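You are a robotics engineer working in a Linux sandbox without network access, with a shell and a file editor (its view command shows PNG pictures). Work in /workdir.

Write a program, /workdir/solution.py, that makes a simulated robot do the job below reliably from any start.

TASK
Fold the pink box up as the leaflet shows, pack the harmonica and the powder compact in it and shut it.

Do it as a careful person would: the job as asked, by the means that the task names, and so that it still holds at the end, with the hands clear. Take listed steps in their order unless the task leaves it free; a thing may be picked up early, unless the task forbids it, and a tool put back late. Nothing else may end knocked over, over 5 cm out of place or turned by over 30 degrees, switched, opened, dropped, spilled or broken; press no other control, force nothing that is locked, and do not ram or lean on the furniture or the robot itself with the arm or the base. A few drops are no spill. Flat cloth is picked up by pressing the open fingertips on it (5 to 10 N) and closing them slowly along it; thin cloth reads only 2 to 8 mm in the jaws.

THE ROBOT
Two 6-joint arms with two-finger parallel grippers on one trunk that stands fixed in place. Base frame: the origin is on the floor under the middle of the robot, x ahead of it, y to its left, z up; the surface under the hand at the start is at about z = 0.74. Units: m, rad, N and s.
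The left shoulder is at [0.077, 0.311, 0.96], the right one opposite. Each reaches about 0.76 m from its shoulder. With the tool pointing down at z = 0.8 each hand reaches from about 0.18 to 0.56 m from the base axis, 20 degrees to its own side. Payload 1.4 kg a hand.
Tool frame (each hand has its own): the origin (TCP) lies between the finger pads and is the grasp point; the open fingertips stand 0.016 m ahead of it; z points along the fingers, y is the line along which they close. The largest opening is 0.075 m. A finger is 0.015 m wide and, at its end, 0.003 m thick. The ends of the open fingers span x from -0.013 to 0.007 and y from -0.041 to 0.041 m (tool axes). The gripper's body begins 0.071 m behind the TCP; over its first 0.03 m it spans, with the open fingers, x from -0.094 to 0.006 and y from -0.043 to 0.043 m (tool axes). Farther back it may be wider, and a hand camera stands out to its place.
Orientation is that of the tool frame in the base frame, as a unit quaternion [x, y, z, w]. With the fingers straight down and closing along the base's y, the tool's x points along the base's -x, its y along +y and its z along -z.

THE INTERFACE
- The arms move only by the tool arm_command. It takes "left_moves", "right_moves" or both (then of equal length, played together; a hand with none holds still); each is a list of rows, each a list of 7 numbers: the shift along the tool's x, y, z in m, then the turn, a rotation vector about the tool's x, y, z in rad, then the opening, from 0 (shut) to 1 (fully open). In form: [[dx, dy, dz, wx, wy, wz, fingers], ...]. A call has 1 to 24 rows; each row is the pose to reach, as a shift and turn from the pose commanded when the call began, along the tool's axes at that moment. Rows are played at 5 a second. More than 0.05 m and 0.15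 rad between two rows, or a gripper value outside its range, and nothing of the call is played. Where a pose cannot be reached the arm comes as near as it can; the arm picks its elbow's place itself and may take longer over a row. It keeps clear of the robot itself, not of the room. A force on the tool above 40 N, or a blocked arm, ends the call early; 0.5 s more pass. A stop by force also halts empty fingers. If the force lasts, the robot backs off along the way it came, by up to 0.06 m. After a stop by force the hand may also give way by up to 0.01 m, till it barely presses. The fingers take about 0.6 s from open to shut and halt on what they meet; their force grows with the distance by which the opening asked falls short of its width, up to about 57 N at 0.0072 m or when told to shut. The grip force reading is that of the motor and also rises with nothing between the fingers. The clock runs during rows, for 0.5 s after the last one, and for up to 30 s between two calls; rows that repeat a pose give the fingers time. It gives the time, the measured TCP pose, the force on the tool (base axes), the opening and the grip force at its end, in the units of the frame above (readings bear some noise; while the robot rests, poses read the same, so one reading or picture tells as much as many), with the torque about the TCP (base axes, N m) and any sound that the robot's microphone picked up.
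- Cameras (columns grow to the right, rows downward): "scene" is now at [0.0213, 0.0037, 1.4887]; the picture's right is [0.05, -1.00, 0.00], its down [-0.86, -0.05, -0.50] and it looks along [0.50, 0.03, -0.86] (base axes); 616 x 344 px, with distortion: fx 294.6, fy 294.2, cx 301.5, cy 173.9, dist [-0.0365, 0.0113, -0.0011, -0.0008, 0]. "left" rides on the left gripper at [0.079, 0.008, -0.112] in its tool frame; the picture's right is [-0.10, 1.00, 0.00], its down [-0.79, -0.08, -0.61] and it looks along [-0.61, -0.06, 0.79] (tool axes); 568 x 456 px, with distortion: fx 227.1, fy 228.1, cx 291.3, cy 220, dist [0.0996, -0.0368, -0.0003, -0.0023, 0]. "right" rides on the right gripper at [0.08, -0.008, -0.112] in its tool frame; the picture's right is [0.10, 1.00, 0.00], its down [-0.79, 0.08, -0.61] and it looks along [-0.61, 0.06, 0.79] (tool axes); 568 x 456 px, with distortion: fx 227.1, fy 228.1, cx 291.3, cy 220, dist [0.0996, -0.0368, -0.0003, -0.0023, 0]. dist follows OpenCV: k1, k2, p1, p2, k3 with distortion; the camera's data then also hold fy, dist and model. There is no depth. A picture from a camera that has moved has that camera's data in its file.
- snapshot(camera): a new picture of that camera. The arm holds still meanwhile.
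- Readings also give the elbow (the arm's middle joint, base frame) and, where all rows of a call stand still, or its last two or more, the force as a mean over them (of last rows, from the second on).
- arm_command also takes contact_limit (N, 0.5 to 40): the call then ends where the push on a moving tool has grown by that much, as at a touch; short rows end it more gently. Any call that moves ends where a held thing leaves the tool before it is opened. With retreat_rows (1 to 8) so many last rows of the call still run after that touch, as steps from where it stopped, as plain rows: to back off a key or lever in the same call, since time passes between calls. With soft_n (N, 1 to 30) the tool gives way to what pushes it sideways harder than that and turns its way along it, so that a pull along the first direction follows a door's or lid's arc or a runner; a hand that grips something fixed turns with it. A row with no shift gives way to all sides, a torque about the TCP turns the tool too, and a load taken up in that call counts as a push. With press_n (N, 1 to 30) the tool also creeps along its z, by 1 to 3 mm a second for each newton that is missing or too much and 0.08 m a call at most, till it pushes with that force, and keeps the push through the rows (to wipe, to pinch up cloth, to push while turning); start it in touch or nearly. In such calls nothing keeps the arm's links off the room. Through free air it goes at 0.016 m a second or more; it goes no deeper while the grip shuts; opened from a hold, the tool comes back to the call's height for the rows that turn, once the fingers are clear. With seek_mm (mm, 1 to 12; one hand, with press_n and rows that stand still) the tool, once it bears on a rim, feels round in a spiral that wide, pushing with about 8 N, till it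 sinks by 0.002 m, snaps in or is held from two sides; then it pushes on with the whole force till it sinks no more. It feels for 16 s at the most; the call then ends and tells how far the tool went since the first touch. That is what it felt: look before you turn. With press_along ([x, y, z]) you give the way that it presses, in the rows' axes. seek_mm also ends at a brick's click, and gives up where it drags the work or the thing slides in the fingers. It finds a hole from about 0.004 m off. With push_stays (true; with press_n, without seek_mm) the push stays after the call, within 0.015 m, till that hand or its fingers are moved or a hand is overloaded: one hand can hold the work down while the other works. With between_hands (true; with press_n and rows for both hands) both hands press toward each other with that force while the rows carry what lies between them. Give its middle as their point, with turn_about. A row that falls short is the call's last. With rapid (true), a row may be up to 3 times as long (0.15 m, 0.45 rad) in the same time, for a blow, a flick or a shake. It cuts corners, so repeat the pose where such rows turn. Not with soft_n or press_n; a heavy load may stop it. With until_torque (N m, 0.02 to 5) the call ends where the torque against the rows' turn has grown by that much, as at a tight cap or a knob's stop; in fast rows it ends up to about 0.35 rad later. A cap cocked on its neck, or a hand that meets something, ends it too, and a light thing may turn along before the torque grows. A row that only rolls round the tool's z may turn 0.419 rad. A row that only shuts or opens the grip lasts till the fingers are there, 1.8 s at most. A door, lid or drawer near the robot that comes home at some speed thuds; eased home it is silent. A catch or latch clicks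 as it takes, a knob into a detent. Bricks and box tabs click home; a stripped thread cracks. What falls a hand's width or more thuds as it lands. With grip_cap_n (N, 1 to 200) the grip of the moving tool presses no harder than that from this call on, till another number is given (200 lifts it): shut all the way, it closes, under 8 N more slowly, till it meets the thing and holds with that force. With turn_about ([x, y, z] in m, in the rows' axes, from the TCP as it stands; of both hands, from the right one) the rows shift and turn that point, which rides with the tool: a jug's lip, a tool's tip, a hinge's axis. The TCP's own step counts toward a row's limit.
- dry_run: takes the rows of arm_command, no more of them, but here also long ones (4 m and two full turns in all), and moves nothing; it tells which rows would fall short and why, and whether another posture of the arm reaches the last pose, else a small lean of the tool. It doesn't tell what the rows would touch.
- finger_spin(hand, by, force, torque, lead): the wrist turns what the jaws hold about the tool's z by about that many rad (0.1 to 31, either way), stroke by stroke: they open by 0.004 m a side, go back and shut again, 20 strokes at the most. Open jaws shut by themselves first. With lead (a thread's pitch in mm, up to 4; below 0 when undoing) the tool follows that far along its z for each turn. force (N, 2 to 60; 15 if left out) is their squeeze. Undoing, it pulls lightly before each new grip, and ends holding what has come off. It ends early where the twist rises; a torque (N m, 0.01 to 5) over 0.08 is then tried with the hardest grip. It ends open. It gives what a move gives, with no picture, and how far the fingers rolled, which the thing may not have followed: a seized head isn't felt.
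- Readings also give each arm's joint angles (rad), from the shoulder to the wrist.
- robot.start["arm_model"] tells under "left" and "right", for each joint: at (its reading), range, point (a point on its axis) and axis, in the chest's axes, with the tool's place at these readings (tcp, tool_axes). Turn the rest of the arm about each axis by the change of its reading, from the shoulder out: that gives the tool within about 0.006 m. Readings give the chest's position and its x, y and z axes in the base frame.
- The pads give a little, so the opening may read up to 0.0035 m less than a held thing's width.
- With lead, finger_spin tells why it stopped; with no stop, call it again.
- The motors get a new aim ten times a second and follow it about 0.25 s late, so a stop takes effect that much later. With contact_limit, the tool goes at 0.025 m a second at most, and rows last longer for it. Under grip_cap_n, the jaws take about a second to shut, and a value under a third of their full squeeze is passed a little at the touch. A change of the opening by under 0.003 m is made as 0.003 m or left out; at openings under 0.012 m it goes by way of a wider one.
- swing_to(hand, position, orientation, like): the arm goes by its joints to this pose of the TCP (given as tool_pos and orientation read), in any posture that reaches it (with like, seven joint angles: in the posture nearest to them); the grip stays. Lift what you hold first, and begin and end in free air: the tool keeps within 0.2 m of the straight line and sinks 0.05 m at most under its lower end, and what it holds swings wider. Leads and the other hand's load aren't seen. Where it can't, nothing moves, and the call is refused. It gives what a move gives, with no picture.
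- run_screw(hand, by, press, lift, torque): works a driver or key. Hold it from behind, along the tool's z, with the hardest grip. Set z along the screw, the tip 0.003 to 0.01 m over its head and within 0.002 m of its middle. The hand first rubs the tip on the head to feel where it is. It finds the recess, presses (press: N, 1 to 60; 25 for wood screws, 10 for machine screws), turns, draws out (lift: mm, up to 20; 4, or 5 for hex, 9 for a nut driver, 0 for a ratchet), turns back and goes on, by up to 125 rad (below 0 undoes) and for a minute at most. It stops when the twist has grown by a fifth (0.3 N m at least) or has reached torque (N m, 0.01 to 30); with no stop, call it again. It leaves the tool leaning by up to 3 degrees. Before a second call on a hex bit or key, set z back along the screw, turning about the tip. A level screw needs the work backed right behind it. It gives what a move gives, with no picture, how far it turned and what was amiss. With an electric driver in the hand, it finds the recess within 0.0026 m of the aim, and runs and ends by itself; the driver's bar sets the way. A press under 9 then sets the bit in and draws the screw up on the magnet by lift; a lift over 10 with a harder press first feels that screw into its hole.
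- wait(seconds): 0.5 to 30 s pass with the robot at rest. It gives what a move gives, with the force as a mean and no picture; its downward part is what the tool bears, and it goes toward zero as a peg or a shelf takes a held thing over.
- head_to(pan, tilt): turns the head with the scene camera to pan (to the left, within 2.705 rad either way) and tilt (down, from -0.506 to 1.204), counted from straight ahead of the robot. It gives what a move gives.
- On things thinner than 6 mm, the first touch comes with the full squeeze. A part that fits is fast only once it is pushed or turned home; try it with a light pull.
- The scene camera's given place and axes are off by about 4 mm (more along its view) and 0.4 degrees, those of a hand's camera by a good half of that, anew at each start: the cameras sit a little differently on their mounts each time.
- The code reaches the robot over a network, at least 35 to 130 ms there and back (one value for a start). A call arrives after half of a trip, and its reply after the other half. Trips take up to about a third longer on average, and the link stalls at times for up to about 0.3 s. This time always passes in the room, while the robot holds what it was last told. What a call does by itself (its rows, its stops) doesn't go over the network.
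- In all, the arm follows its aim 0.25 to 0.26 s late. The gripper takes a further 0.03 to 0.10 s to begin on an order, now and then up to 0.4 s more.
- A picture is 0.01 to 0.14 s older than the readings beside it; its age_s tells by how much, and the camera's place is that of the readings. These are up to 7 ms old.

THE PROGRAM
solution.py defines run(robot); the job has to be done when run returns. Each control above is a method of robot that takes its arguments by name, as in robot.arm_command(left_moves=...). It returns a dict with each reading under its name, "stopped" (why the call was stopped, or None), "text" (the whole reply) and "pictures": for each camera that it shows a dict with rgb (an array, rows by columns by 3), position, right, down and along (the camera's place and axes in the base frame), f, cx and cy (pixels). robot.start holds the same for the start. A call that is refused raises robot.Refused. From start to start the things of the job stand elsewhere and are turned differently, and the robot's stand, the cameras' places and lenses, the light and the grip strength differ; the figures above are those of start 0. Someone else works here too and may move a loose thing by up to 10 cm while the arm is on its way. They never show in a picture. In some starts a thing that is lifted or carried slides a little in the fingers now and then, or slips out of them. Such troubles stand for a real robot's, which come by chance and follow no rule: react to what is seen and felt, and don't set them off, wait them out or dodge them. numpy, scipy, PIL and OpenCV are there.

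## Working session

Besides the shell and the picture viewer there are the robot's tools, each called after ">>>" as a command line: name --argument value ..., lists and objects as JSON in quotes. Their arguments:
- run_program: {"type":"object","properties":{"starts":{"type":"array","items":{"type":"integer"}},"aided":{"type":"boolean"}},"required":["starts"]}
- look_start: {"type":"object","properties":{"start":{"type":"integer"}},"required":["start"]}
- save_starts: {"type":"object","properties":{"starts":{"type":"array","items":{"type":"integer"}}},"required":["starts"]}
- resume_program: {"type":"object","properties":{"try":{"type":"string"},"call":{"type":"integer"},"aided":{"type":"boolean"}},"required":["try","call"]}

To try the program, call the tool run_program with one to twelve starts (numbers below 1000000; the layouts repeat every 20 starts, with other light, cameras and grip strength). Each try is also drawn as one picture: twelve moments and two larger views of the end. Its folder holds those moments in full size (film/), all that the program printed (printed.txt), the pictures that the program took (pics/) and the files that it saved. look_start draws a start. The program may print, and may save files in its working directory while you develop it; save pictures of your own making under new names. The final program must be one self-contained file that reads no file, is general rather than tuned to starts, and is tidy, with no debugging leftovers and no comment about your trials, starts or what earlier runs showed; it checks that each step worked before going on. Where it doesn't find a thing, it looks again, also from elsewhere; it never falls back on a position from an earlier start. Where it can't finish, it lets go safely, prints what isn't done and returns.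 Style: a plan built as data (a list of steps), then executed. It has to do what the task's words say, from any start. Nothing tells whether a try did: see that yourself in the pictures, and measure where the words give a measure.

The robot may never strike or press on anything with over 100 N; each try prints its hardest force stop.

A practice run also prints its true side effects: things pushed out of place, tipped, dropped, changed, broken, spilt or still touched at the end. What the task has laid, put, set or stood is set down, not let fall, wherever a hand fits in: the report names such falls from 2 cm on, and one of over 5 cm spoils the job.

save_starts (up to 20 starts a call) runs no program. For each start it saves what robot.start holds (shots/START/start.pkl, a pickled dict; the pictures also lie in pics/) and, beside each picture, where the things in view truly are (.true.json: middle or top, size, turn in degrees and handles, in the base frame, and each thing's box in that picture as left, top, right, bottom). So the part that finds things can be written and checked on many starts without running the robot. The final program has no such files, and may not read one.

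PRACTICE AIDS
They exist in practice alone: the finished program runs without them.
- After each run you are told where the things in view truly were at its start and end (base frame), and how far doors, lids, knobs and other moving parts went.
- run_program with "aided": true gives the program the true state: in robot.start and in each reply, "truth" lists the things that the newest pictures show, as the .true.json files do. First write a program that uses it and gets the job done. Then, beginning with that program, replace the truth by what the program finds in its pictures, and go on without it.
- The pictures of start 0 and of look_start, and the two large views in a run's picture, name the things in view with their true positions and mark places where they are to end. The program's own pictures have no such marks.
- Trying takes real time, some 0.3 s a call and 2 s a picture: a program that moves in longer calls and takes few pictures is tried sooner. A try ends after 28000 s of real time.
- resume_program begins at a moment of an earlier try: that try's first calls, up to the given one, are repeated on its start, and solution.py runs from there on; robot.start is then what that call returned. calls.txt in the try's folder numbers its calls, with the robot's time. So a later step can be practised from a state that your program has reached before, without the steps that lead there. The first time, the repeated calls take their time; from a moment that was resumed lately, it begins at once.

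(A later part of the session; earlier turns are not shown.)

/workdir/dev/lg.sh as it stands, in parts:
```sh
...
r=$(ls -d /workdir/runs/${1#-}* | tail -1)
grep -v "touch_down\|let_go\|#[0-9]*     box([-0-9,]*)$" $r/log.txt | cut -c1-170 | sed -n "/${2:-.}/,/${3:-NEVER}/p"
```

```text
truly, parts that move: pink box lid flap turns from 90 (shut) to 0 (open) degrees: 0 at the start, -10 to 141.4 on the way, 87.8 at the end; pink box left lid wing turns from 90 (shut) to 0 (open) degrees: 0 at the start, 0 to 172 on the way, 92.4 at the end; pink box lid turns from 90 (shut) to 0 (open) degrees: 0 at the start, -10.8 to 92.3 on the way, 92.1 at the end; pink box back wall turns from 90 (shut) to 0 (open) degrees: -0 at the start, -1.6 to 90.5 on the way, 87.9 at the end; pink box right lid wing turns from 90 (shut) to 0 (open) degrees: 0 at the start, 0 to 172 on the way, 97.3 at the end; pink box left back ear turns from 90 (shut) to 0 (open) degrees: 0 at the start, -32.8 to 172.1 on the way, 89.8 at the end; pink box right back ear turns from 90 (shut) to 0 (open) degrees: 0 at the start, -30.2 to 172 on the way, 89.5 at the end; pink box front wall turns from 90 (shut) to 0 (open) degrees: -0 at the start, -1.7 to 90.9 on the way, 89.5 at the end
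#247 Trouble while trying to press the tabs home: the tabs do not click home
#501 reached the end 501

start 709: the program ran to its end; ended at 985 s after 588 calls; force stops 2, the hardest at 40 N; side effects: none; picture: runs/126_start709/film.png
truly, at the start (base frame, m): pink box middle [0.331, -0.015, 0.741], turned 0.0 degrees; harmonica middle [0.513, 0.227, 0.749], turned 18.0 degrees; pink box inside top [0.331, -0.013, 0.743], turned 0.0 degrees; powder compact middle [0.532, -0.206, 0.748], turned -120.0 degrees; cedar ring middle [0.285, 0.505, 0.79], turned -81.0 degrees; cedar block middle [0.245, -0.435, 0.779], turned -73.0 degrees; brush middle [0.32, -0.435, 0.784], turned -88.0 degrees; folded orange t-shirt middle [0.286, 0.51, 0.771], turned -89.0 degrees; folded grey shorts middle [0.286, -0.432, 0.763], turned -89.0 degrees; folded red t-shirt middle [0.285, 0.502, 0.75], turned -91.0 degrees; folded black shorts middle [0.273, -0.442, 0.747], turned -91.0 degrees; pink box lid flap middle [0.333, 0.289, 0.741], turned to 0.0 degrees (shut 90.0, open 0.0); green t-shirt middle [0.52, -0.401, 0.776], its own corners (two of the hem, then the upper outer ends) [[0.441, -0.405, 0.745], [0.513, -0.397, 0.745], [0.569, -0.499, 0.745], [0.465, -0.324, 0.745]], the middle of its top edge [0.604, -0.424, 0.749], 21% lying open; blue shorts middle [0.521, 0.48, 0.775], its own corners (two of the hem, then the upper outer ends) [[0.472, 0.496, 0.745], [0.514, 0.38, 0.745], [0.555, 0.428, 0.745], [0.552, 0.473, 0.745]], the middle of its top edge [0.615, 0.509, 0.749], 26% lying open; tub middle [0.517, 0.48, 0.777], turned -90.0 degrees; white tray middle [0.517, -0.41, 0.765], turned -90.0 degrees
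truly, at the end (base frame, m): pink box middle [0.37, -0.062, 0.741], turned -5.0 degrees; harmonica middle [0.369, -0.032, 0.752], turned -4.0 degrees; powder compact middle [0.364, -0.091, 0.751], turned -75.0 degrees; brush middle [0.32, -0.435, 0.784], turned -88.0 degrees; cedar block middle [0.245, -0.435, 0.779], turned -73.0 degrees; folded grey shorts middle [0.286, -0.432, 0.763], turned -89.0 degrees; cedar ring middle [0.285, 0.505, 0.79], turned -81.0 degrees; folded black shorts middle [0.273, -0.442, 0.747], turned -91.0 degrees; folded orange t-shirt middle [0.286, 0.51, 0.771], turned -89.0 degrees; folded red t-shirt middle [0.285, 0.502, 0.75], turned -91.0 degrees; pink box wall top middle [0.364, -0.136, 0.801], turned to 89.8 degrees (shut 90.0, open 0.0); green t-shirt middle [0.52, -0.401, 0.776], its own corners (two of the hem, then the upper outer ends) [[0.441, -0.405, 0.745], [0.513, -0.397, 0.745], [0.569, -0.499, 0.745], [0.465, -0.324, 0.745]], the middle of its top edge [0.604, -0.424, 0.749], 21% lying open; pink box left front ear middle [0.311, -0.131, 0.771], turned to 89.6 degrees (shut 90.0, open 0.0); pink box front wall middle [0.363, -0.139, 0.771], turned to 89.5 degrees (shut 90.0, open 0.0); pink box inner wall middle [0.364, -0.132, 0.771], turned to 89.5 degrees (shut 90.0, open 0.0); pink box lid flap middle [0.364, -0.127, 0.776], turned to 87.8 degrees (shut 90.0, open 0.0)
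truly, parts that move: pink box lid flap turns from 90 (shut) to 0 (open) degrees: 0 at the start, -12.6 to 144.1 on the way, 87.8 at the end; pink box inner wall turns from 90 (shut) to 0 (open) degrees: -0 at the start, -0 to 106.8 on the way, 89.5 at the end; pink box wall top turns from 90 (shut) to 0 (open) degrees: -0 at the start, -0.4 to 97.4 on the way, 89.8 at the end; pink box lid turns from 90 (shut) to 0 (open) degrees: 0 at the start, -8.9 to 92.8 on the way, 92 at the end; pink box left lid wing turns from 90 (shut) to 0 (open) degrees: 0 at the start, 0 to 153.4 on the way, 88.2 at the end; pink box back wall turns from 90 (shut) to 0 (open) degrees: -0 at the start, -1.1 to 90.4 on the way, 87.9 at the end; pink box left back ear turns from 90 (shut) to 0 (open) degrees: 0 at the start, -31.9 to 172.1 on the way, 90.2 at the end; pink box right back ear turns from 90 (shut) to 0 (open) degrees: 0 at the start, -28.6 to 172 on the way, 89.5 at the end
#289 Trouble while trying to fold the back wall up: the left arm's move ended early: stopped in row 3 (left hand): the force on the tool passed its limit at 40 N (the readings are from after the stop); the commanded pose is now the measured one
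#338 Trouble while trying to fold the back wall up: the flap panel does not come off the table
#392 Trouble while trying to fold the near wing: the left arm's move ended early: stopped in row 3 (left hand): the force on the tool passed its limit at 40 N (the readings are from after the stop); the commanded pose is now the measured one
#587 reached the end 587

start 711: the program ran to its end; ended at 701 s after 421 calls; force stops 3, the hardest at 40 N; side effects: none; picture: runs/126_start711/film.png
truly, at the start (base frame, m): pink box middle [0.334, 0.03, 0.741], turned -5.0 degrees; harmonica middle [0.569, 0.133, 0.749], turned 43.0 degrees; pink box inside top [0.334, 0.032, 0.743], turned -5.0 degrees; powder compact middle [0.578, -0.184, 0.748], turned -107.0 degrees; brush middle [0.37, -0.485, 0.784], turned -88.0 degrees; cedar block middle [0.295, -0.485, 0.779], turned -73.0 degrees; folded grey shorts middle [0.336, -0.482, 0.763], turned -89.0 degrees; cedar ring middle [0.335, 0.455, 0.79], turned -81.0 degrees; folded black shorts middle [0.323, -0.492, 0.747], turned -91.0 degrees; folded orange t-shirt middle [0.336, 0.46, 0.771], turned -89.0 degrees; folded red t-shirt middle [0.335, 0.452, 0.75], turned -91.0 degrees; pink box lid flap middle [0.358, 0.333, 0.741], turned to 0.0 degrees (shut 90.0, open 0.0); green t-shirt middle [0.57, -0.451, 0.776], its own corners (two of the hem, then the upper outer ends) [[0.491, -0.455, 0.745], [0.563, -0.447, 0.745], [0.619, -0.549, 0.745], [0.515, -0.374, 0.745]], the middle of its top edge [0.654, -0.474, 0.749], 21% lying open; pink box left lid wing middle [0.252, 0.248, 0.741], turned to 0.0 degrees (shut 90.0, open 0.0); white tray middle [0.567, -0.46, 0.765], turned -90.0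 degrees; pink box lid middle [0.351, 0.237, 0.741], turned to -0.0 degrees (shut 90.0, open 0.0)
truly, at the end (base frame, m): pink box middle [0.377, -0.09, 0.741], turned -8.0 degrees; harmonica middle [0.567, 0.132, 0.749], turned -92.0 degrees; pink box inside top [0.377, -0.088, 0.743], turned -8.0 degrees; powder compact middle [0.578, -0.184, 0.748], turned -107.0 degrees; cedar ring middle [0.335, 0.455, 0.79], turned -81.0 degrees; cedar block middle [0.295, -0.485, 0.779], turned -73.0 degrees; folded orange t-shirt middle [0.336, 0.46, 0.771], turned -89.0 degrees; brush middle [0.37, -0.485, 0.784], turned -88.0 degrees; folded grey shorts middle [0.336, -0.482, 0.763], turned -89.0 degrees; folded red t-shirt middle [0.335, 0.452, 0.75], turned -91.0 degrees; folded black shorts middle [0.323, -0.492, 0.747], turned -91.0 degrees; pink box wall top middle [0.368, -0.162, 0.801], turned to 89.0 degrees (shut 90.0, open 0.0); pink box front wall middle [0.367, -0.166, 0.771], turned to 89.5 degrees (shut 90.0, open 0.0); pink box lid flap middle [0.416, 0.206, 0.757], turned to 39.6 degrees (shut 90.0, open 0.0); pink box inner wall middle [0.368, -0.159, 0.771], turned to 90.3 degrees (shut 90.0, open 0.0); pink box right front ear middle [0.419, -0.169, 0.771], turned to 89.6 degrees (shut 90.0, open 0.0)
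truly, parts that move: pink box lid flap turns from 90 (shut) to 0 (open) degrees: 0 at the start, 0 to 74.2 on the way, 39.6 at the end; pink box left lid wing turns from 90 (shut) to 0 (open) degrees: 0 at the start, 0 to 0.5 on the way, 0.5 at the end; pink box lid turns from 90 (shut) to 0 (open) degrees: -0 at the start, -0.3 to 1 on the way, -0 at the end; pink box inner wall turns from 90 (shut) to 0 (open) degrees: 0 at the start, 0 to 109.8 on the way, 90.3 at the end; pink box wall top turns from 90 (shut) to 0 (open) degrees: 0 at the start, -0.7 to 97.7 on the way, 89 at the end; pink box right lid wing turns from 90 (shut) to 0 (open) degrees: 0 at the start, 0 to 0.9 on the way, 0.9 at the end; pink box back wall turns from 90 (shut) to 0 (open) degrees: 0 at the start, -1.5 to 0.3 on the way, -0 at the end; pink box left back ear turns from 90 (shut) to 0 (open) degrees: 0 at the start, -37.4 to 172.1 on the way, 90.4 at the end
#289 Trouble while trying to fold the back wall up: the left arm's move ended early: stopped in row 4 (left hand): the force on the tool passed its limit at 40 N (the readings are from after the stop); the commanded pose is now the measured one
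#327 Trouble while trying to fold the back wall up: the left arm's move ended early: stopped in row 2 (left hand): the force on the tool passed its limit at 40 N (the readings are from after the stop); the commanded pose is now the measured one
#365 Trouble while trying to fold the back wall up: the left arm's move ended early: stopped in row 4 (left hand): the force on the tool passed its limit at 40 N (the readings are from after the stop); the commanded pose is now the measured one
#414 Trouble while trying to fold the back wall up: the flap panel does not come off the table
#414 GAVE UP 17

start 715: the program ran to its end; ended at 785 s after 476 calls; force stops 2, the hardest at 40 N; side effects: none; picture: runs/126_start715/film.png
truly, at the start (base frame, m): pink box middle [0.346, 0.005, 0.741], turned 11.0 degrees; harmonica middle [0.534, 0.226, 0.749], turned -171.0 degrees; pink box inside top [0.346, 0.007, 0.743], turned 11.0 degrees; powder compact middle [0.552, -0.183, 0.748], turned -84.0 degrees; brush middle [0.32, -0.485, 0.784], turned -88.0 degrees; cedar block middle [0.245, -0.485, 0.779], turned -73.0 degrees; folded grey shorts middle [0.286, -0.482, 0.763], turned -89.0 degrees; cedar ring middle [0.285, 0.455, 0.79], turned -81.0 degrees; folded black shorts middle [0.273, -0.492, 0.747], turned -91.0 degrees; folded orange t-shirt middle [0.286, 0.46, 0.771], turned -89.0 degrees; folded red t-shirt middle [0.285, 0.452, 0.75], turned -91.0 degrees; pink box lid flap middle [0.287, 0.303, 0.741], turned to 0.0 degrees (shut 90.0, open 0.0); green t-shirt middle [0.52, -0.451, 0.776], its own corners (two of the hem, then the upper outer ends) [[0.441, -0.455, 0.745], [0.513, -0.447, 0.745], [0.569, -0.549, 0.745], [0.465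, -0.374, 0.745]], the middle of its top edge [0.604, -0.474, 0.749], 21% lying open; white tray middle [0.517, -0.46, 0.765], turned -90.0 degrees; blue shorts middle [0.521, 0.43, 0.775], its own corners (two of the hem, then the upper outer ends) [[0.472, 0.446, 0.745], [0.514, 0.33, 0.745], [0.555, 0.378, 0.745], [0.552, 0.423, 0.745]], the middle of its top edge [0.615, 0.459, 0.749], 26% lying open; tub middle [0.517, 0.43, 0.777], turned -90.0 degrees
truly, at the end (base frame, m): pink box middle [0.376, -0.11, 0.742], turned -6.0 degrees; harmonica middle [0.534, 0.226, 0.749], turned -171.0 degrees; pink box inside top [0.377, -0.108, 0.743], turned -6.0 degrees; powder compact middle [0.565, -0.202, 0.748], turned -44.0 degrees; cedar ring middle [0.285, 0.455, 0.79], turned -81.0 degrees; folded orange t-shirt middle [0.286, 0.46, 0.771], turned -89.0 degrees; brush middle [0.32, -0.485, 0.784], turned -88.0 degrees; folded red t-shirt middle [0.285, 0.452, 0.75], turned -91.0 degrees; cedar block middle [0.245, -0.485, 0.779], turned -73.0 degrees; folded grey shorts middle [0.286, -0.482, 0.763], turned -89.0 degrees; pink box wall top middle [0.368, -0.183, 0.801], turned to 81.5 degrees (shut 90.0, open 0.0); folded black shorts middle [0.273, -0.492, 0.747], turned -91.0 degrees; pink box front wall middle [0.368, -0.186, 0.771], turned to 89.6 degrees (shut 90.0, open 0.0); pink box inner wall middle [0.369, -0.179, 0.772], turned to 97.7 degrees (shut 90.0, open 0.0); pink box right front ear middle [0.42, -0.189, 0.771], turned to 89.6 degrees (shut 90.0, open 0.0); pink box lid flap middle [0.41, 0.186, 0.757], turned to 38.8 degrees (shut 90.0, open 0.0)
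truly, parts that move: pink box lid flap turns from 90 (shut) to 0 (open) degrees: 0 at the start, 0 to 73.7 on the way, 38.8 at the end; pink box inner wall turns from 90 (shut) to 0 (open) degrees: -0 at the start, -0 to 109.8 on the way, 97.7 at the end; pink box lid turns from 90 (shut) to 0 (open) degrees: 0 at the start, -0.2 to 0.8 on the way, 0 at the end; pink box right lid wing turns from 90 (shut) to 0 (open) degrees: 0 at the start, 0 to 0.5 on the way, 0.5 at the end; pink box left lid wing turns from 90 (shut) to 0 (open) degrees: 0 at the start, 0 to 0.2 on the way, 0.2 at the end; pink box back wall turns from 90 (shut) to 0 (open) degrees: -0 at the start, -1.1 to 0.8 on the way, -0.1 at the end; pink box right back ear turns from 90 (shut) to 0 (open) degrees: 0 at the start, -32.5 to 172.1 on the way, 90.4 at the end; pink box left back ear turns from 90 (shut) to 0 (open) degrees: 0 at the start, -37.1 to 172.1 on the way, 90.4 at the end
#285 Trouble while trying to press the tabs home: the tabs do not click home
#349 Trouble while trying to fold the back wall up: the left arm's move ended early: stopped in row 4 (left hand): the force on the tool passed its limit at 40 N (the readings are from after the stop); the commanded pose is now the measured one
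#398 Trouble while trying to fold the back wall up: the flap panel does not come off the table
#447 Trouble while trying to fold the back wall up: the flap panel does not come off the table
#469 Trouble while trying to fold the back wall up: the left arm's move ended early: stopped in row 5 (left hand): the force on the tool passed its limit at 40 N (the readings are from after the stop); the commanded pose is now the measured one
#469 GAVE UP 17

start 716: the program ran to its end; ended at 792 s after 476 calls; force stops 0; side effects: none; picture: runs/126_start716/film.png
truly, at the start (base frame, m): pink box middle [0.419, 0.035, 0.741], turned -14.0 degrees; harmonica middle [0.587, 0.359, 0.749], turned -105.0 degrees; pink box inside top [0.42, 0.036, 0.743], turned -14.0 degrees; powder compact middle [0.61, -0.089, 0.748], turned -106.0 degrees; cedar ring middle [0.335, 0.605, 0.79], turned -81.0 degrees; cedar block middle [0.295, -0.335, 0.779], turned -73.0 degrees; folded orange t-shirt middle [0.336, 0.61, 0.771], turned -89.0 degrees; brush middle [0.37, -0.335, 0.784], turned -88.0 degrees; folded red t-shirt middle [0.335, 0.602, 0.75], turned -91.0 degrees; folded grey shorts middle [0.336, -0.332, 0.763], turned -89.0 degrees; folded black shorts middle [0.323, -0.342, 0.747], turned -91.0 degrees; blue shorts middle [0.571, 0.58, 0.775], its own corners (two of the hem, then the upper outer ends) [[0.522, 0.596, 0.745], [0.564, 0.48, 0.745], [0.605, 0.528, 0.745], [0.602, 0.573, 0.745]], the middle of its top edge [0.665, 0.609, 0.749], 26% lying open; tub middle [0.567, 0.58, 0.777], turned -90.0 degrees; green t-shirt middle [0.57, -0.301, 0.776], its own corners (two of the hem, then the upper outer ends) [[0.491, -0.305, 0.745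], [0.563, -0.297, 0.745], [0.619, -0.399, 0.745], [0.515, -0.224, 0.745]], the middle of its top edge [0.654, -0.324, 0.749], 21% lying open; white tray middle [0.567, -0.31, 0.765], turned -90.0 degrees; pink box lid flap middle [0.494, 0.329, 0.741], turned to 0.0 degrees (shut 90.0, open 0.0)
truly, at the end (base frame, m): pink box middle [0.377, 0.011, 0.741], turned -4.0 degrees; harmonica middle [0.382, 0.037, 0.752], turned 176.0 degrees; pink box inside top [0.377, 0.012, 0.743], turned -4.0 degrees; powder compact middle [0.374, -0.015, 0.751], turned -19.0 degrees; cedar block middle [0.295, -0.335, 0.779], turned -73.0 degrees; brush middle [0.37, -0.335, 0.784], turned -88.0 degrees; folded grey shorts middle [0.336, -0.332, 0.763], turned -89.0 degrees; folded black shorts middle [0.323, -0.342, 0.747], turned -91.0 degrees; cedar ring middle [0.335, 0.605, 0.79], turned -81.0 degrees; folded orange t-shirt middle [0.336, 0.61, 0.771], turned -89.0 degrees; folded red t-shirt middle [0.335, 0.602, 0.75], turned -91.0 degrees; pink box left back ear middle [0.33, 0.087, 0.771], turned to 89.9 degrees (shut 90.0, open 0.0); green t-shirt middle [0.57, -0.301, 0.776], its own corners (two of the hem, then the upper outer ends) [[0.491, -0.305, 0.745], [0.563, -0.297, 0.745], [0.619, -0.399, 0.745], [0.515, -0.224, 0.745]], the middle of its top edge [0.654, -0.324, 0.749], 21% lying open; pink box back wall middle [0.382, 0.088, 0.771], turned to 87.9 degrees (shut 90.0, open 0.0); pink box wall top middle [0.372, -0.063, 0.801], turned to 89.0 degrees (shut 90.0, open 0.0); white tray middle [0.567, -0.31, 0.765], turned -90.0 degrees
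truly, parts that move: pink box lid flap turns from 90 (shut) to 0 (open) degrees: 0 at the start, -9.1 to 138.3 on the way, 87.2 at the end; pink box inner wall turns from 90 (shut) to 0 (open) degrees: -0 at the start, -0 to 107.3 on the way, 90.3 at the end; pink box left lid wing turns from 90 (shut) to 0 (open) degrees: 0 at the start, 0 to 172 on the way, 92 at the end; pink box left back ear turns from 90 (shut) to 0 (open) degrees: 0 at the start, -32.8 to 172.1 on the way, 89.9 at the end; pink box lid turns from 90 (shut) to 0 (open) degrees: 0 at the start, -27.1 to 93 on the way, 92.7 at the end; pink box back wall turns from 90 (shut) to 0 (open) degrees: -0 at the start, -5.4 to 90.4 on the way, 87.9 at the end; pink box left side turns from 90 (shut) to 0 (open) degrees: -0 at the start, -0 to 150.5 on the way, 89.7 at the end; pink box right back ear turns from 90 (shut) to 0 (open) degrees: 0 at the start, -26.4 to 172 on the way, 89.5 at the end
#475 reached the end 475

start 717: the program ran to its end; ended at 947 s after 584 calls; force stops 3, the hardest at 40 N; side effects: none; picture: runs/126_start717/film.png
truly, at the start (base frame, m): pink box middle [0.337, 0.015, 0.741], turned 13.0 degrees; harmonica middle [0.53, 0.145, 0.749], turned -82.0 degrees; pink box inside top [0.336, 0.017, 0.743], turned 13.0 degrees; powder compact middle [0.559, -0.231, 0.748], turned -105.0 degrees; pink box back wall middle [0.314, 0.119, 0.741], turned to -0.0 degrees (shut 90.0, open 0.0); pink box lid middle [0.292, 0.218, 0.741], turned to 0.0 degrees (shut 90.0, open 0.0); pink box right lid wing middle [0.388, 0.242, 0.741], turned to 0.0 degrees (shut 90.0, open 0.0); pink box right back ear middle [0.423, 0.139, 0.741], turned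 to 0.0 degrees (shut 90.0, open 0.0); cedar block middle [0.245, -0.485, 0.779], turned -73.0 degrees; brush middle [0.32, -0.485, 0.784], turned -88.0 degrees; folded grey shorts middle [0.286, -0.482, 0.763], turned -89.0 degrees; pink box left lid wing middle [0.194, 0.199, 0.741], turned to 0.0 degrees (shut 90.0, open 0.0); pink box lid flap middle [0.271, 0.311, 0.741], turned to 0.0 degrees (shut 90.0, open 0.0); pink box left back ear middle [0.206, 0.091, 0.741], turned to 0.0 degrees (shut 90.0, open 0.0); pink box right side middle [0.445, 0.039, 0.741], turned to -0.0 degrees (shut 90.0, open 0.0); folded black shorts middle [0.273, -0.492, 0.747], turned -91.0 degrees
truly, at the end (base frame, m): pink box middle [0.373, -0.099, 0.741], turned -5.0 degrees; harmonica middle [0.372, -0.069, 0.752], turned -4.0 degrees; pink box inside top [0.373, -0.097, 0.743], turned -5.0 degrees; powder compact middle [0.369, -0.122, 0.751], turned -19.0 degrees; cedar ring middle [0.285, 0.455, 0.79], turned -81.0 degrees; folded orange t-shirt middle [0.286, 0.46, 0.771], turned -89.0 degrees; brush middle [0.32, -0.485, 0.784], turned -88.0 degrees; cedar block middle [0.245, -0.485, 0.779], turned -73.0 degrees; folded grey shorts middle [0.286, -0.482, 0.763], turned -89.0 degrees; folded red t-shirt middle [0.285, 0.452, 0.75], turned -91.0 degrees; folded black shorts middle [0.273, -0.492, 0.747], turned -91.0 degrees; pink box wall top middle [0.367, -0.172, 0.801], turned to 89.4 degrees (shut 90.0, open 0.0); pink box left front ear middle [0.315, -0.168, 0.771], turned to 89.6 degrees (shut 90.0, open 0.0); pink box front wall middle [0.367, -0.175, 0.771], turned to 89.5 degrees (shut 90.0, open 0.0); pink box lid flap middle [0.368, -0.164, 0.776], turned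 to 87.8 degrees (shut 90.0, open 0.0); pink box inner wall middle [0.367, -0.168, 0.771], turned to 89.9 degrees (shut 90.0, open 0.0)
truly, parts that move: pink box back wall turns from 90 (shut) to 0 (open) degrees: -0 at the start, -0.8 to 90.5 on the way, 87.9 at the end; pink box lid turns from 90 (shut) to 0 (open) degrees: 0 at the start, -10 to 92.8 on the way, 92 at the end; pink box right lid wing turns from 90 (shut) to 0 (open) degrees: 0 at the start, 0 to 172 on the way, 97.5 at the end; pink box right back ear turns from 90 (shut) to 0 (open) degrees: 0 at the start, -35.5 to 172.1 on the way, 89.5 at the end; pink box left lid wing turns from 90 (shut) to 0 (open) degrees: 0 at the start, 0 to 172 on the way, 91.8 at the end; pink box lid flap turns from 90 (shut) to 0 (open) degrees: 0 at the start, -12.1 to 148.3 on the way, 87.8 at the end; pink box left back ear turns from 90 (shut) to 0 (open) degrees: 0 at the start, -33.8 to 172.1 on the way, 89.9 at the end; pink box right side turns from 90 (shut) to 0 (open) degrees: -0 at the start, -0 to 151.2 on the way, 89.9 at the end
#127 Trouble while trying to lift the inner wall's edge: the right arm's move ended early: stopped in row 8 (right hand): the force on the tool passed its limit at 40 N (the readings are from after the stop); the commanded pose is now the measured one
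#302 Trouble while trying to fold the back wall up: the left arm's move ended early: stopped in row 5 (left hand): the force on the tool passed its limit at 40 N (the readings are from after the stop); the commanded pose is now the measured one
#351 Trouble while trying to fold the back wall up: the flap panel does not come off the table
#405 Trouble while trying to fold the near wing: the left arm's move ended early: stopped in row 4 (left hand): the force on the tool passed its limit at 40 N (the readings are from after the stop); the commanded pose is now the measured one
#583 reached the end 583

start 718: the program ran to its end; ended at 800 s after 478 calls; force stops 0; side effects: none; picture: runs/126_start718/film.png
truly, at the start (base frame, m): pink box middle [0.34, -0.044, 0.741], turned 12.0 degrees; harmonica middle [0.511, 0.229, 0.749], turned -52.0 degrees; pink box inside top [0.34, -0.042, 0.743], turned 12.0 degrees; powder compact middle [0.546, -0.201, 0.748], turned -85.0 degrees; cedar ring middle [0.285, 0.505, 0.79], turned -81.0 degrees; folded orange t-shirt middle [0.286, 0.51, 0.771], turned -89.0 degrees; cedar block middle [0.245, -0.435, 0.779], turned -73.0 degrees; folded red t-shirt middle [0.285, 0.502, 0.75], turned -91.0 degrees; brush middle [0.32, -0.435, 0.784], turned -88.0 degrees; folded grey shorts middle [0.286, -0.432, 0.763], turned -89.0 degrees; folded black shorts middle [0.273, -0.442, 0.747], turned -91.0 degrees; pink box lid flap middle [0.276, 0.253, 0.741], turned to 0.0 degrees (shut 90.0, open 0.0); blue shorts middle [0.521, 0.48, 0.775], its own corners (two of the hem, then the upper outer ends) [[0.472, 0.496, 0.745], [0.514, 0.38, 0.745], [0.555, 0.428, 0.745], [0.552, 0.473, 0.745]],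 the middle of its top edge [0.615, 0.509, 0.749], 26% lying open; tub middle [0.517, 0.48, 0.777], turned -90.0 degrees; green t-shirt middle [0.52, -0.401, 0.776], its own corners (two of the hem, then the upper outer ends) [[0.441, -0.405, 0.745], [0.513, -0.397, 0.745], [0.569, -0.499, 0.745], [0.465, -0.324, 0.745]], the middle of its top edge [0.604, -0.424, 0.749], 21% lying open; white tray middle [0.517, -0.41, 0.765], turned -90.0 degrees
truly, at the end (base frame, m): pink box middle [0.379, -0.061, 0.741], turned -4.0 degrees; harmonica middle [0.378, -0.029, 0.752], turned -4.0 degrees; pink box inside top [0.379, -0.059, 0.743], turned -4.0 degrees; powder compact middle [0.376, -0.089, 0.751], turned -57.0 degrees; brush middle [0.32, -0.435, 0.784], turned -88.0 degrees; cedar block middle [0.245, -0.435, 0.779], turned -73.0 degrees; folded grey shorts middle [0.286, -0.432, 0.763], turned -89.0 degrees; cedar ring middle [0.285, 0.505, 0.79], turned -81.0 degrees; folded black shorts middle [0.273, -0.442, 0.747], turned -91.0 degrees; folded orange t-shirt middle [0.286, 0.51, 0.771], turned -89.0 degrees; folded red t-shirt middle [0.285, 0.502, 0.75], turned -91.0 degrees; pink box wall top middle [0.373, -0.134, 0.801], turned to 89.5 degrees (shut 90.0, open 0.0); green t-shirt middle [0.52, -0.401, 0.776], its own corners (two of the hem, then the upper outer ends) [[0.441, -0.405, 0.745], [0.513, -0.397, 0.745], [0.569, -0.499, 0.745], [0.465, -0.324, 0.745]], the middle of its top edge [0.604, -0.424, 0.749], 21% lying open; pink box left front ear middle [0.321, -0.13, 0.771], turned to 89.6 degrees (shut 90.0, open 0.0); pink box front wall middle [0.373, -0.137, 0.771], turned to 89.5 degrees (shut 90.0, open 0.0); pink box inner wall middle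 [0.374, -0.13, 0.771], turned to 89.8 degrees (shut 90.0, open 0.0)
truly, parts that move: pink box lid flap turns from 90 (shut) to 0 (open) degrees: 0 at the start, -7.9 to 145.1 on the way, 87.7 at the end; pink box inner wall turns from 90 (shut) to 0 (open) degrees: -0 at the start, -0 to 107.5 on the way, 89.8 at the end; pink box wall top turns from 90 (shut) to 0 (open) degrees: -0 at the start, -0.4 to 97.7 on the way, 89.5 at the end; pink box left front ear turns from 90 (shut) to 0 (open) degrees: -0 at the start, -34 to 162.2 on the way, 89.6 at the end; pink box right lid wing turns from 90 (shut) to 0 (open) degrees: 0 at the start, 0 to 172 on the way, 98.2 at the end; pink box back wall turns from 90 (shut) to 0 (open) degrees: -0 at the start, -1.1 to 90.4 on the way, 87.9 at the end; pink box right back ear turns from 90 (shut) to 0 (open) degrees: 0 at the start, -28.5 to 172 on the way, 89.5 at the end; pink box lid turns from 90 (shut) to 0 (open) degrees: 0 at the start, -8.5 to 93.1 on the way, 92.2 at the end
#477 reached the end 477
```

```bash
cd /workdir; for s in 711 709; do echo "#### $s"; grep -a -v "let_go\|#[0-9]*     box([-0-9,]*)$" runs/126_start$s/log.txt | sed -n '/== 17/,/== 18/p' | grep -a -v "hold_front\|swing_to\|pry_up:\(17\|18\)" | sed -E 's/ o \[[^]]*\]//; s/box\([-0-9,]*\)//; s/ +/ /g' | cut -c1-110 | head -42; done
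```

```text
#### 711
== 17 fold the back wall up @258 t=453.1
#261 r(98, 113) err[-6. 1.6 0.4] rim=92/88 inner=87/92 harm[567. 132. 749.]y-92
#264 slide_held:3 r at [ -12 -145 25] off [0 3 0] F [ 4 1 -1] gap 8.6 g58
#265 s(295, 365) err[-3.6 0.2 0.5] rim=92/88
#268 lift_edge:3 l at [-40 265 48] off [ 0 -2 0] F [1 0 3] gap 75.0 g0
#269 l(158, 192) err[-5.3 -0.1 -0.2] rim=92/88
#270 touch_down:2 l at [-41 259 15] off [-1 -1 0] F [0 0 1] gap 75.0 g0
#271 touch_down:4 l at [-42 261 0] off [-2 2 -3] F [ 3 -2 21] gap 74.8 g0
#272 pry_up:10 l at [-42 262 0] off [-2 2 -3] F [-1 0 19] gap 67.4 g14
#273 pry_up:15 l at [-42 261 -1] off [-2 -1 -4] F [ 0 1 22] gap 60.5 g8
#276 touch_down:2 l at [-40 260 15] off [0 1 0] F [ 3 -2 0] gap 75.0 g0
#277 touch_down:4 l at [-43 262 0] off [-3 3 -3] F [ 2 -2 19] gap 74.5 g0
#278 pry_up:10 l at [-43 261 0] off [-3 2 -3] F [-1 1 20] gap 64.0 g14
#279 pry_up:15 l at [-42 266 -3] off [-2 3 -6] F [ 0 1 21] gap 51.2 g7
#282 pry_up:21 l at [-40 267 47] off [ 0 0 -1] F [ 1 -2 -1] gap 75.0 g0
#284 fold_back:18 l at [-46 340 53] off [ 0 0 -2] F [1 0 1] gap 48.1 g0
#285 l(131, 118) err[-3. 0.3 -0.7] inner=88/92 rim=93/88 flap=20/20
#286 touch_down:2 l at [-50 339 14] off [-4 -1 -3] F [-2 0 3] gap 48.1 g0
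#287 touch_down:4 l at [-48 340 7] off [-2 0 2] F [-3 1 2] gap 48.1 g0
 #288 STOP stopped in row 4 (left hand): the force on the tool passed its limit at 40 N (the readings are from
#289 fold_back:21 l at [-44 314 18] off [0 0 0] F [0 1 0] gap 39.9 g0
PRINT Trouble while trying to fold the back wall up: the left arm's move ended early: stopped in row 4 (left h
#298 s(314, 388) err[-5.7 -0.5 0. ]
 likeliest_fold 14
#301 r(102, 117) err[-6.2 1.5 0.1]
#306 lift_edge:3 l at [-41 266 48] off [-1 -1 0] F [-1 1 2] gap 75.0 g0
#307 l(121, 166) err[-4.3 -0.8 -0. ]
#308 touch_down:2 l at [-41 258 15] off [-1 -2 0] F [0 1 2] gap 75.0 g0
#309 touch_down:4 l at [-41 262 0] off [-1 2 -3] F [ 4 -2 20] gap 74.8 g0
#310 pry_up:10 l at [-41 262 0] off [-1 2 -3] F [-3 -2 19] gap 63.8 g10
#311 pry_up:15 l at [-41 261 -3] off [-1 -2 -6] F [-2 0 23] gap 52.3 g7
#314 touch_down:2 l at [-39 261 15] off [1 1 0] F [ 3 -1 -1] gap 75.0 g0
#315 touch_down:4 l at [-42 263 0] off [-2 3 -3] F [ 4 -3 20] gap 74.8 g0
#316 pry_up:10 l at [-42 260 0] off [-2 1 -3] F [ 1 -1 20] gap 62.2 g10
#317 pry_up:15 l at [-42 261 -2] off [-2 -2 -5] F [-3 3 18] gap 49.3 g4
#320 pry_up:21 l at [-40 268 48] off [0 1 0] F [ 3 -1 -1] gap 74.8 g0
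#322 fold_back:18 l at [-47 340 53] off [-1 0 -2] F [0 0 1] gap 47.7 g0
#323 l(134, 111) err[-0.5 -1.9 -0.6] flap=28/25
#324 touch_down:2 l at [-48 340 15] off [-2 0 -2] F [0 0 0] gap 47.7 g0
#325 touch_down:4 l at [-46 340 7] off [0 0 2] F [0 2 2] gap 47.7 g0
 #326 STOP stopped in row 2 (left hand): the force on the tool passed its limit at 40 N (the readings are from
#327 fold_back:21 l at [-46 317 18] off [0 0 0] F [0 0 0] gap 44.5 g0
#### 709
== 17 fold the back wall up @258 t=447.4
#261 r(74, 128) err[ 6.5 -3. -1.2] rim=92/88 inner=87/92 harm[527. 238. 749.]y-45
#264 slide_held:3 r at [ -3 -119 29] off [-1 3 1] F [ 7 2 -2] gap 8.6 g61
#265 s(250, 290) box(365,-56,-4,tilt1) err[ 6.2 -4.5 -0.4] inner=88/92 rim=93/88
#268 lift_edge:3 l at [-38 266 47] off [ 2 -1 -1] F [0 0 1] gap 74.9 g0
#269 l(127, 186) box(365,-56,-5,tilt1) err[ 6. -3.3 0.1] inner=88/92 rim=93/88
#270 touch_down:2 l at [-40 259 14] off [ 0 -1 -1] F [-2 1 3] gap 74.9 g0
#271 touch_down:4 l at [-40 261 3] off [0 2 0] F [-1 -2 24] gap 74.6 g0
#272 pry_up:10 l at [-39 263 3] off [1 3 0] F [-1 -1 20] gap 65.0 g11
#273 pry_up:15 l at [-40 265 0] off [ 0 3 -3] F [-3 3 25] gap 53.1 g7
#276 touch_down:2 l at [-40 259 14] off [ 0 -1 -1] F [3 0 0] gap 74.9 g0
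#277 touch_down:4 l at [-41 262 3] off [-1 3 0] F [-1 -3 22] gap 74.6 g0
#278 pry_up:10 l at [-40 263 3] off [0 3 0] F [-4 1 20] gap 61.1 g12
#279 pry_up:15 l at [-40 266 0] off [ 0 3 -3] F [-1 2 20] gap 48.5 g5
#282 pry_up:21 l at [-39 268 49] off [1 1 1] F [ 5 0 -2] gap 74.9 g0
#284 fold_back:18 l at [-48 339 53] off [-2 -1 -2] F [0 1 2] gap 47.9 g0
#285 l(120, 125) err[ 5.7 -4.3 -0.4] inner=88/92 rim=93/88 flap=20/19
#286 touch_down:2 l at [-50 340 15] off [-4 0 -2] F [-1 0 4] gap 47.9 g0
#287 touch_down:4 l at [-48 338 6] off [-2 -2 1] F [ 0 0 -1] gap 47.9 g0
 #288 STOP stopped in row 3 (left hand): the force on the tool passed its limit at 40 N (the readings are from
#289 fold_back:21 l at [-45 316 17] off [0 0 0] F [0 0 0] gap 44.9 g0
PRINT Trouble while trying to fold the back wall up: the left arm's move ended early: stopped in row 3 (left h
#298 s(300, 326) err[ 5.3 -4.5 -0.8] flap=22/19
 likeliest_fold 14
#301 r(65, 132) err[ 4.6 -4.6 -1.4] inner=88/92
#306 lift_edge:3 l at [-40 265 48] off [ 0 -2 0] F [-1 0 1] gap 74.6 g0
#307 l(118, 159) err[ 5.8 -5.1 -0.6]
#308 touch_down:2 l at [-42 259 15] off [-2 0 0] F [0 1 1] gap 74.6 g0
#309 touch_down:4 l at [-40 262 3] off [0 2 0] F [-2 0 23] gap 74.2 g0
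#310 pry_up:10 l at [-41 261 3] off [-1 2 0] F [-4 1 21] gap 62.0 g13
#311 pry_up:15 l at [-40 261 0] off [ 0 -2 -3] F [-2 2 23] gap 50.5 g6
#314 touch_down:2 l at [-40 260 16] off [0 0 1] F [ 1 -1 1] gap 74.6 g0
#315 touch_down:4 l at [-38 262 3] off [2 2 0] F [-1 -2 21] gap 74.6 g0
#316 pry_up:10 l at [-39 259 3] off [1 0 0] F [-5 0 21] gap 60.1 g10
#317 pry_up:15 l at [-38 254 0] off [ 2 -9 -3] F [-2 1 25] gap 46.5 g0
#320 touch_down:2 l at [-42 260 14] off [-2 0 -1] F [-3 -2 1] gap 74.6 g0
#321 touch_down:4 l at [-40 261 3] off [0 2 0] F [-1 -1 22] gap 74.2 g0
#322 pry_up:10 l at [-39 260 3] off [1 1 0] F [-2 -1 20] gap 61.1 g7
#323 pry_up:15 l at [-39 254 0] off [ 1 -9 -3] F [-4 2 26] gap 49.2 g0
#326 touch_down:2 l at [-40 258 15] off [ 0 -1 0] F [-5 0 2] gap 74.9 g0
#327 touch_down:4 l at [-40 261 3] off [0 1 0] F [-1 -2 21] gap 74.6 g0
#328 pry_up:10 l at [-39 261 3] off [1 1 0] F [-3 -4 21] gap 63.4 g5
```

```bash
cd /workdir; ls; ls src dev; wc -l src/*.py; cat src/i_lid.py
```

```text
dev
pics
runs
shots
solution.py
src
start0
v
dev:
ang.py
cam.py
clean_099.py
clean_107.py
clean_111.py
clean_112.py
clean_120.py
clean_121.py
clean_122.py
clear.py
col.py
detect.py
detect2.py
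detect3.py
detect4.py
drop.py
e1.py
e10.py
e11.py
e12.py
e13.py
e14.py
e2.py
e3.py
e4.py
e5.py
e6.py
e7.py
e8.py
e9.py
ed.py
ends.py
feas.py
fit0.py
fitcol.py
kin.py
lg.sh
lib0.py
lib1.py
lib2.py
load.py
mc.py
mc.sh
mk.sh
mock.py
mock_on.sh
nudge.py
off.py
p.sh
pair.py
pk.sh
redo.py
seeks.py
sets.py
show.py
src_122
wrap.py
x1.py
x2.py
x3.py
x4.py
x5.py
y1.py
y2.py
z1.py
z2.py
z3.py

src:
a_geo.py
b_box.py
c_view.py
d_arm.py
e_belief.py
f_hands.py
g_job.py
h_fold.py
i_lid.py
j_things.py
k_plan.py
   47 src/a_geo.py
   78 src/b_box.py
  182 src/c_view.py
   59 src/d_arm.py
  141 src/e_belief.py
  237 src/f_hands.py
  111 src/g_job.py
  414 src/h_fold.py
  176 src/i_lid.py
  323 src/j_things.py
  108 src/k_plan.py
 1876 total


# ---------------------------------------------------------------- the lid

def front_grip(gap=0.0, press=0.0):
    """Astride the double front wall; the push bears on the floor of the box."""
    return Pose((30, -33, 28), frame(-UP, V), gap, (0, 40, TIP), -press * UP)


def hold_front(job, hand):
    """Pinches the double front wall and presses the box onto the table."""
    around = front_grip(gap=50)
    job.hands.travel(hand, around.shifted(120 * UP))
    job.hands.move(hand, around.shifted(60 * UP))
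    job.check(hand)
    job.hands.move(hand, around, mm=14)
    job.hands.move(hand, front_grip(), rest=2)
    if not 6 < job.hands.gap(hand) < 13:
        raise Trouble("the jaws missed the front wall")
    if not is_at(job, job.work_place, 12):
        slide_held(job, hand)
    job.hands.move(hand, job.hands.pose(hand, front_grip().point, job.hands.goal[hand]).but(push=-18 * UP))


def slide_held(job, hand):
    """Slides the box to its work place by the wall that a hand holds."""
    grip = job.hands.pose(hand, front_grip().point).but(gap=0)
    job.hands.move(hand, grip, carried(grip, *way_to(job, job.work_place)), mm=10, degrees=2.5, rest=1)
    job.belief.reset(PART["box"], job.work_place, (0.01, 0.01, 0.08))
    if not job.look("scene", 16):
        raise Trouble("the box did not follow the hand")


FLAP = Crease("flap", -40, V)


def lay_lid(job, hand):
    """Presses the sprung lid down onto the table, against which the wings and the flap are creased."""
    spot = ON_LID.but(at=(-20, 200, CARD))
    job.hands.travel(hand, spot.shifted(150 * UP))
    job.hands.move(hand, spot.shifted(15 * UP), mm=14)
    job.hands.move(hand, spot.but(push=-10 * UP), mm=6, rest=2)
    job.hands.move(hand, FLAP.hover(60), mm=14)
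    job.expect("back", 2, 1.5)
    job.check(hand)
    if not job.shows("back", 30):
        job.expect("back", 30, 8)
        raise Trouble("the lid does not stay down")


def fold_back(job, hand, flap):
    """Pinches the lifted edge of the flap and carries the lid up by it, till the back wall stands against the ears."""
    def grip(back, lid, bend, gap=0.0, lift=0.0):
        angles = {**job.belief.angles(), "back": back, "lid": lid, "flap": bend}
        return on_panel(angles, "flap", (-41, 330 - BITE), (0.9, -1), -1, gap).but(push=lift * leaning(-V, 180 - back))

    def on_table(v, slope, gap):
        return Pose((-46, v, 5), grip(0, 0, slope).axes, gap, (0, gap / 2, TIP))

    def under_edge(back, bend, gap):
        return Pose(back_off(grip(back, 0, bend), BITE).at, grip(0, 0, 52).axes, gap, (0, (gap + CARD) / 2, TIP - BITE - 2))

    if job.angle("back") > 6:
        lay_lid(job, hand)
    if job.angle("flap") < 28:
        lift_edge(job, hand, flap, 26, 24)
    outside, sprung = on_table(340, 62, 48), grip(36, 0, 14, 40)
    job.hands.travel(hand, outside.shifted(100 * UP))
    job.hands.move(hand, outside.shifted(50 * UP))
    job.check(hand)
    touch_down(job, hand, outside)
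    job.hands.move(hand, on_table(321, 52, 40), under_edge(0, 27, 30), under_edge(2, 38, 12), grip(7, 2, 43), mm=6, rest=1)
    job.expect("back", 16, 12)
    job.expect("flap", 10, 6)
    job.hands.move(hand, *[grip(back, 0.09 * back, 44 - 0.6 * back, 0, 2) for back in range(15, 91, 15)], mm=14, rest=2)
    held = job.hands.gap(hand) > 0.8
    job.hands.move(hand, grip(70, 3, 2, 0, 1), grip(50, 0, 10), sprung.but(gap=0), sprung, back_off(sprung, 50), mm=14)
    job.hands.park(hand)
    job.snap("scene")
    job.measure("back")
    job.check("scene")
    if not held or job.angle("back") < 12:
        raise Trouble("the flap slipped from the jaws")


def raise_lid(job, hand):
    """Lifts the back wall and the lid by a wing, which turns between the lightly shut jaws."""
    def grip(back, gap=0.0, lift=0.0):
        angles = {**job.belief.angles(), "back": back, "lid": 0.03 * back, "wing-": 97 - 0.15 * back}
        slant = np.radians(1.05 * back)
        pose = on_panel(angles, "wing-", (-115, 205), (np.cos(slant), -np.sin(slant)), 1, gap)
        return pose.but(push=lift * leaning(-V, 165 - back))

    job.hands.travel(hand, grip(0, 40).shifted(80 * UP))
    job.hands.move(hand, grip(0, 40).shifted(35 * UP))
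    job.check(hand)
    job.hands.move(hand, grip(0, 40), mm=14)
    job.hands.move(hand, grip(0), rest=4, grip_cap_n=16)
    job.hands.move(hand, *[grip(back, 0, 2.5) for back in range(0, 65, 16)], mm=14, rest=1)
    held = job.hands.gap(hand) > 0.8
    job.hands.move(hand, grip(50, 0, 1), grip(32), mm=14)
    job.hands.move(hand, grip(32, 30), back_off(grip(32, 30), 70), mm=14, grip_cap_n=200)
    if not held:
        raise Trouble("the wing slipped from the jaws")
    job.expect("back", 9, 3)
    job.hands.park(hand)
    job.check("scene")


def on_lid(back, lid, lean, ahead=0.0, down=0.0):
    """The shut fingertips on the lid's outer face, pushing toward the front and down."""
    R, t = panel_poses({**dict.fromkeys(CREASES, 0), "back": back, "lid": lid})["lid"]
    return Pose(R @ (15, 246, -1.5) + t, frame(leaning(-V, lean), V), 0, push=-ahead * V - down * UP)


def tip_lid(job, hand):
    """Pushes the back wall upright and the lid over, till the wings are about to go in."""
    def at_edge(back, lean, clear=0.0):
        R, t = panel_poses({**dict.fromkeys(CREASES, 0), "back": back})["lid"]
        return Pose(R @ (15, 282 + clear, 0) + t, frame(leaning(-V, lean), V), 0, (0, -10, TIP - 22))

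    back = max(job.angle("back"), 8)
    job.hands.travel(hand, at_edge(back, 22, 35).shifted(80 * UP))
    job.hands.move(hand, at_edge(back + 5, 22, 24), at_edge(back, 26, 8), at_edge(back, 34, -1), mm=10)
    job.hands.move(hand, at_edge(back + 10, 39, -1), at_edge(45, 48), mm=14)
    job.hands.move(hand, on_lid(60, 3, 55, 0.8, -0.5), on_lid(75, 4, 55, 1.2, -0.3), on_lid(90, 9, 55, 1.6, 0),
                   on_lid(90, 20, 52, 1.8, 0.3), on_lid(90, 28, 50, 1.6, 0.5), mm=14, rest=1)


def brace(lean, gap, height, ahead=1.3):
    """The outer fingertip against the front wall, the inner one clear of it."""
    return Pose((30, -78, height), frame(leaning(V, lean), V), gap, (0, -gap / 2, TIP), ahead * V)


def lower_lid(job, hand):
    """Lowers the lid while the other hand braces the box and tucks the flap in, and presses it home."""
    hands, helper, braced = job.hands, OTHER[hand], brace(55, 27, 47)
    hands.move(helper, brace(0, 10, 28).but(gap=0))
    hands.move(helper, brace(0, 10, 28), brace(0, 22, 34), brace(10, 27, 45), braced, mm=6, degrees=5)
    halfway = on_lid(90, 50, 48, 1.6, 2)
    hands.move(hand, on_lid(90, 37, 50, 2.1, 1.6), halfway, mm=6, rest=1)
    sag = hands.pose(hand).at - halfway.at
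    slid = (hands.pose(helper, braced.point).at - braced.at) * V

    def lowered(lid, lean, ahead, down):
        pose = on_lid(90, lid, lean, ahead, down)
        return pose.but(at=pose.at + slid - sag * UP)

    tuck = Pose(slid + (25, -55, 90), braced.axes, 0, push=1.5 * V)
    hands.move(hand, lowered(56, 47, 1.2, 2.2), mm=6)
    hands.move(helper, back_off(braced, 44), tuck.shifted(-50 * V), mm=10)
    hands.move(hand, lowered(64, 46, 1.1, 2.4), mm=6, rest=1)
    hands.move(helper, tuck, mm=5, rest=1)
    hands.move(hand, lowered(69, 45, 1.3, 2.7), mm=5)
    hands.move(helper, tuck.but(at=tuck.at - (0, 3, 14)), mm=5)
    hands.move(hand, lowered(76, 44, 1.5, 3), mm=5, rest=1)
    hands.move(helper, tuck.shifted((0, -55, 0)))
    hands.move(hand, lowered(88, 40, 1.5, 4), mm=5, rest=1)
    hands.move(hand, on_lid(90, 90, 40, 2, 12), rest=2)
    hands.move(hand, on_lid(90, 90, 40), on_lid(90, 90, 40).shifted(60 * UP), mm=8)


def shut_lid(job, hand):
    """Shuts the lid, takes the hands away and looks whether it stays shut."""
    tip_lid(job, hand)
    lower_lid(job, hand)
    job.hold = None
    for arm in (OTHER[hand], hand):
        job.hands.park(arm)
    for name, angle, sigma in (("back", 88, 2), ("lid", 88, 8), ("flap", 88, 1)):
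        job.expect(name, angle, sigma)
    job.belief.loosen(PART["box"], (0.01, 0.017, 0.07))
    if not (job.look("scene", 16) and job.angle("lid") > 80 and job.shows("lid", 70)):
        for name, angle in (("back", 20), ("lid", 20), ("flap", 70)):
            job.expect(name, angle, 8)
        raise Trouble("the lid does not stay shut")
```

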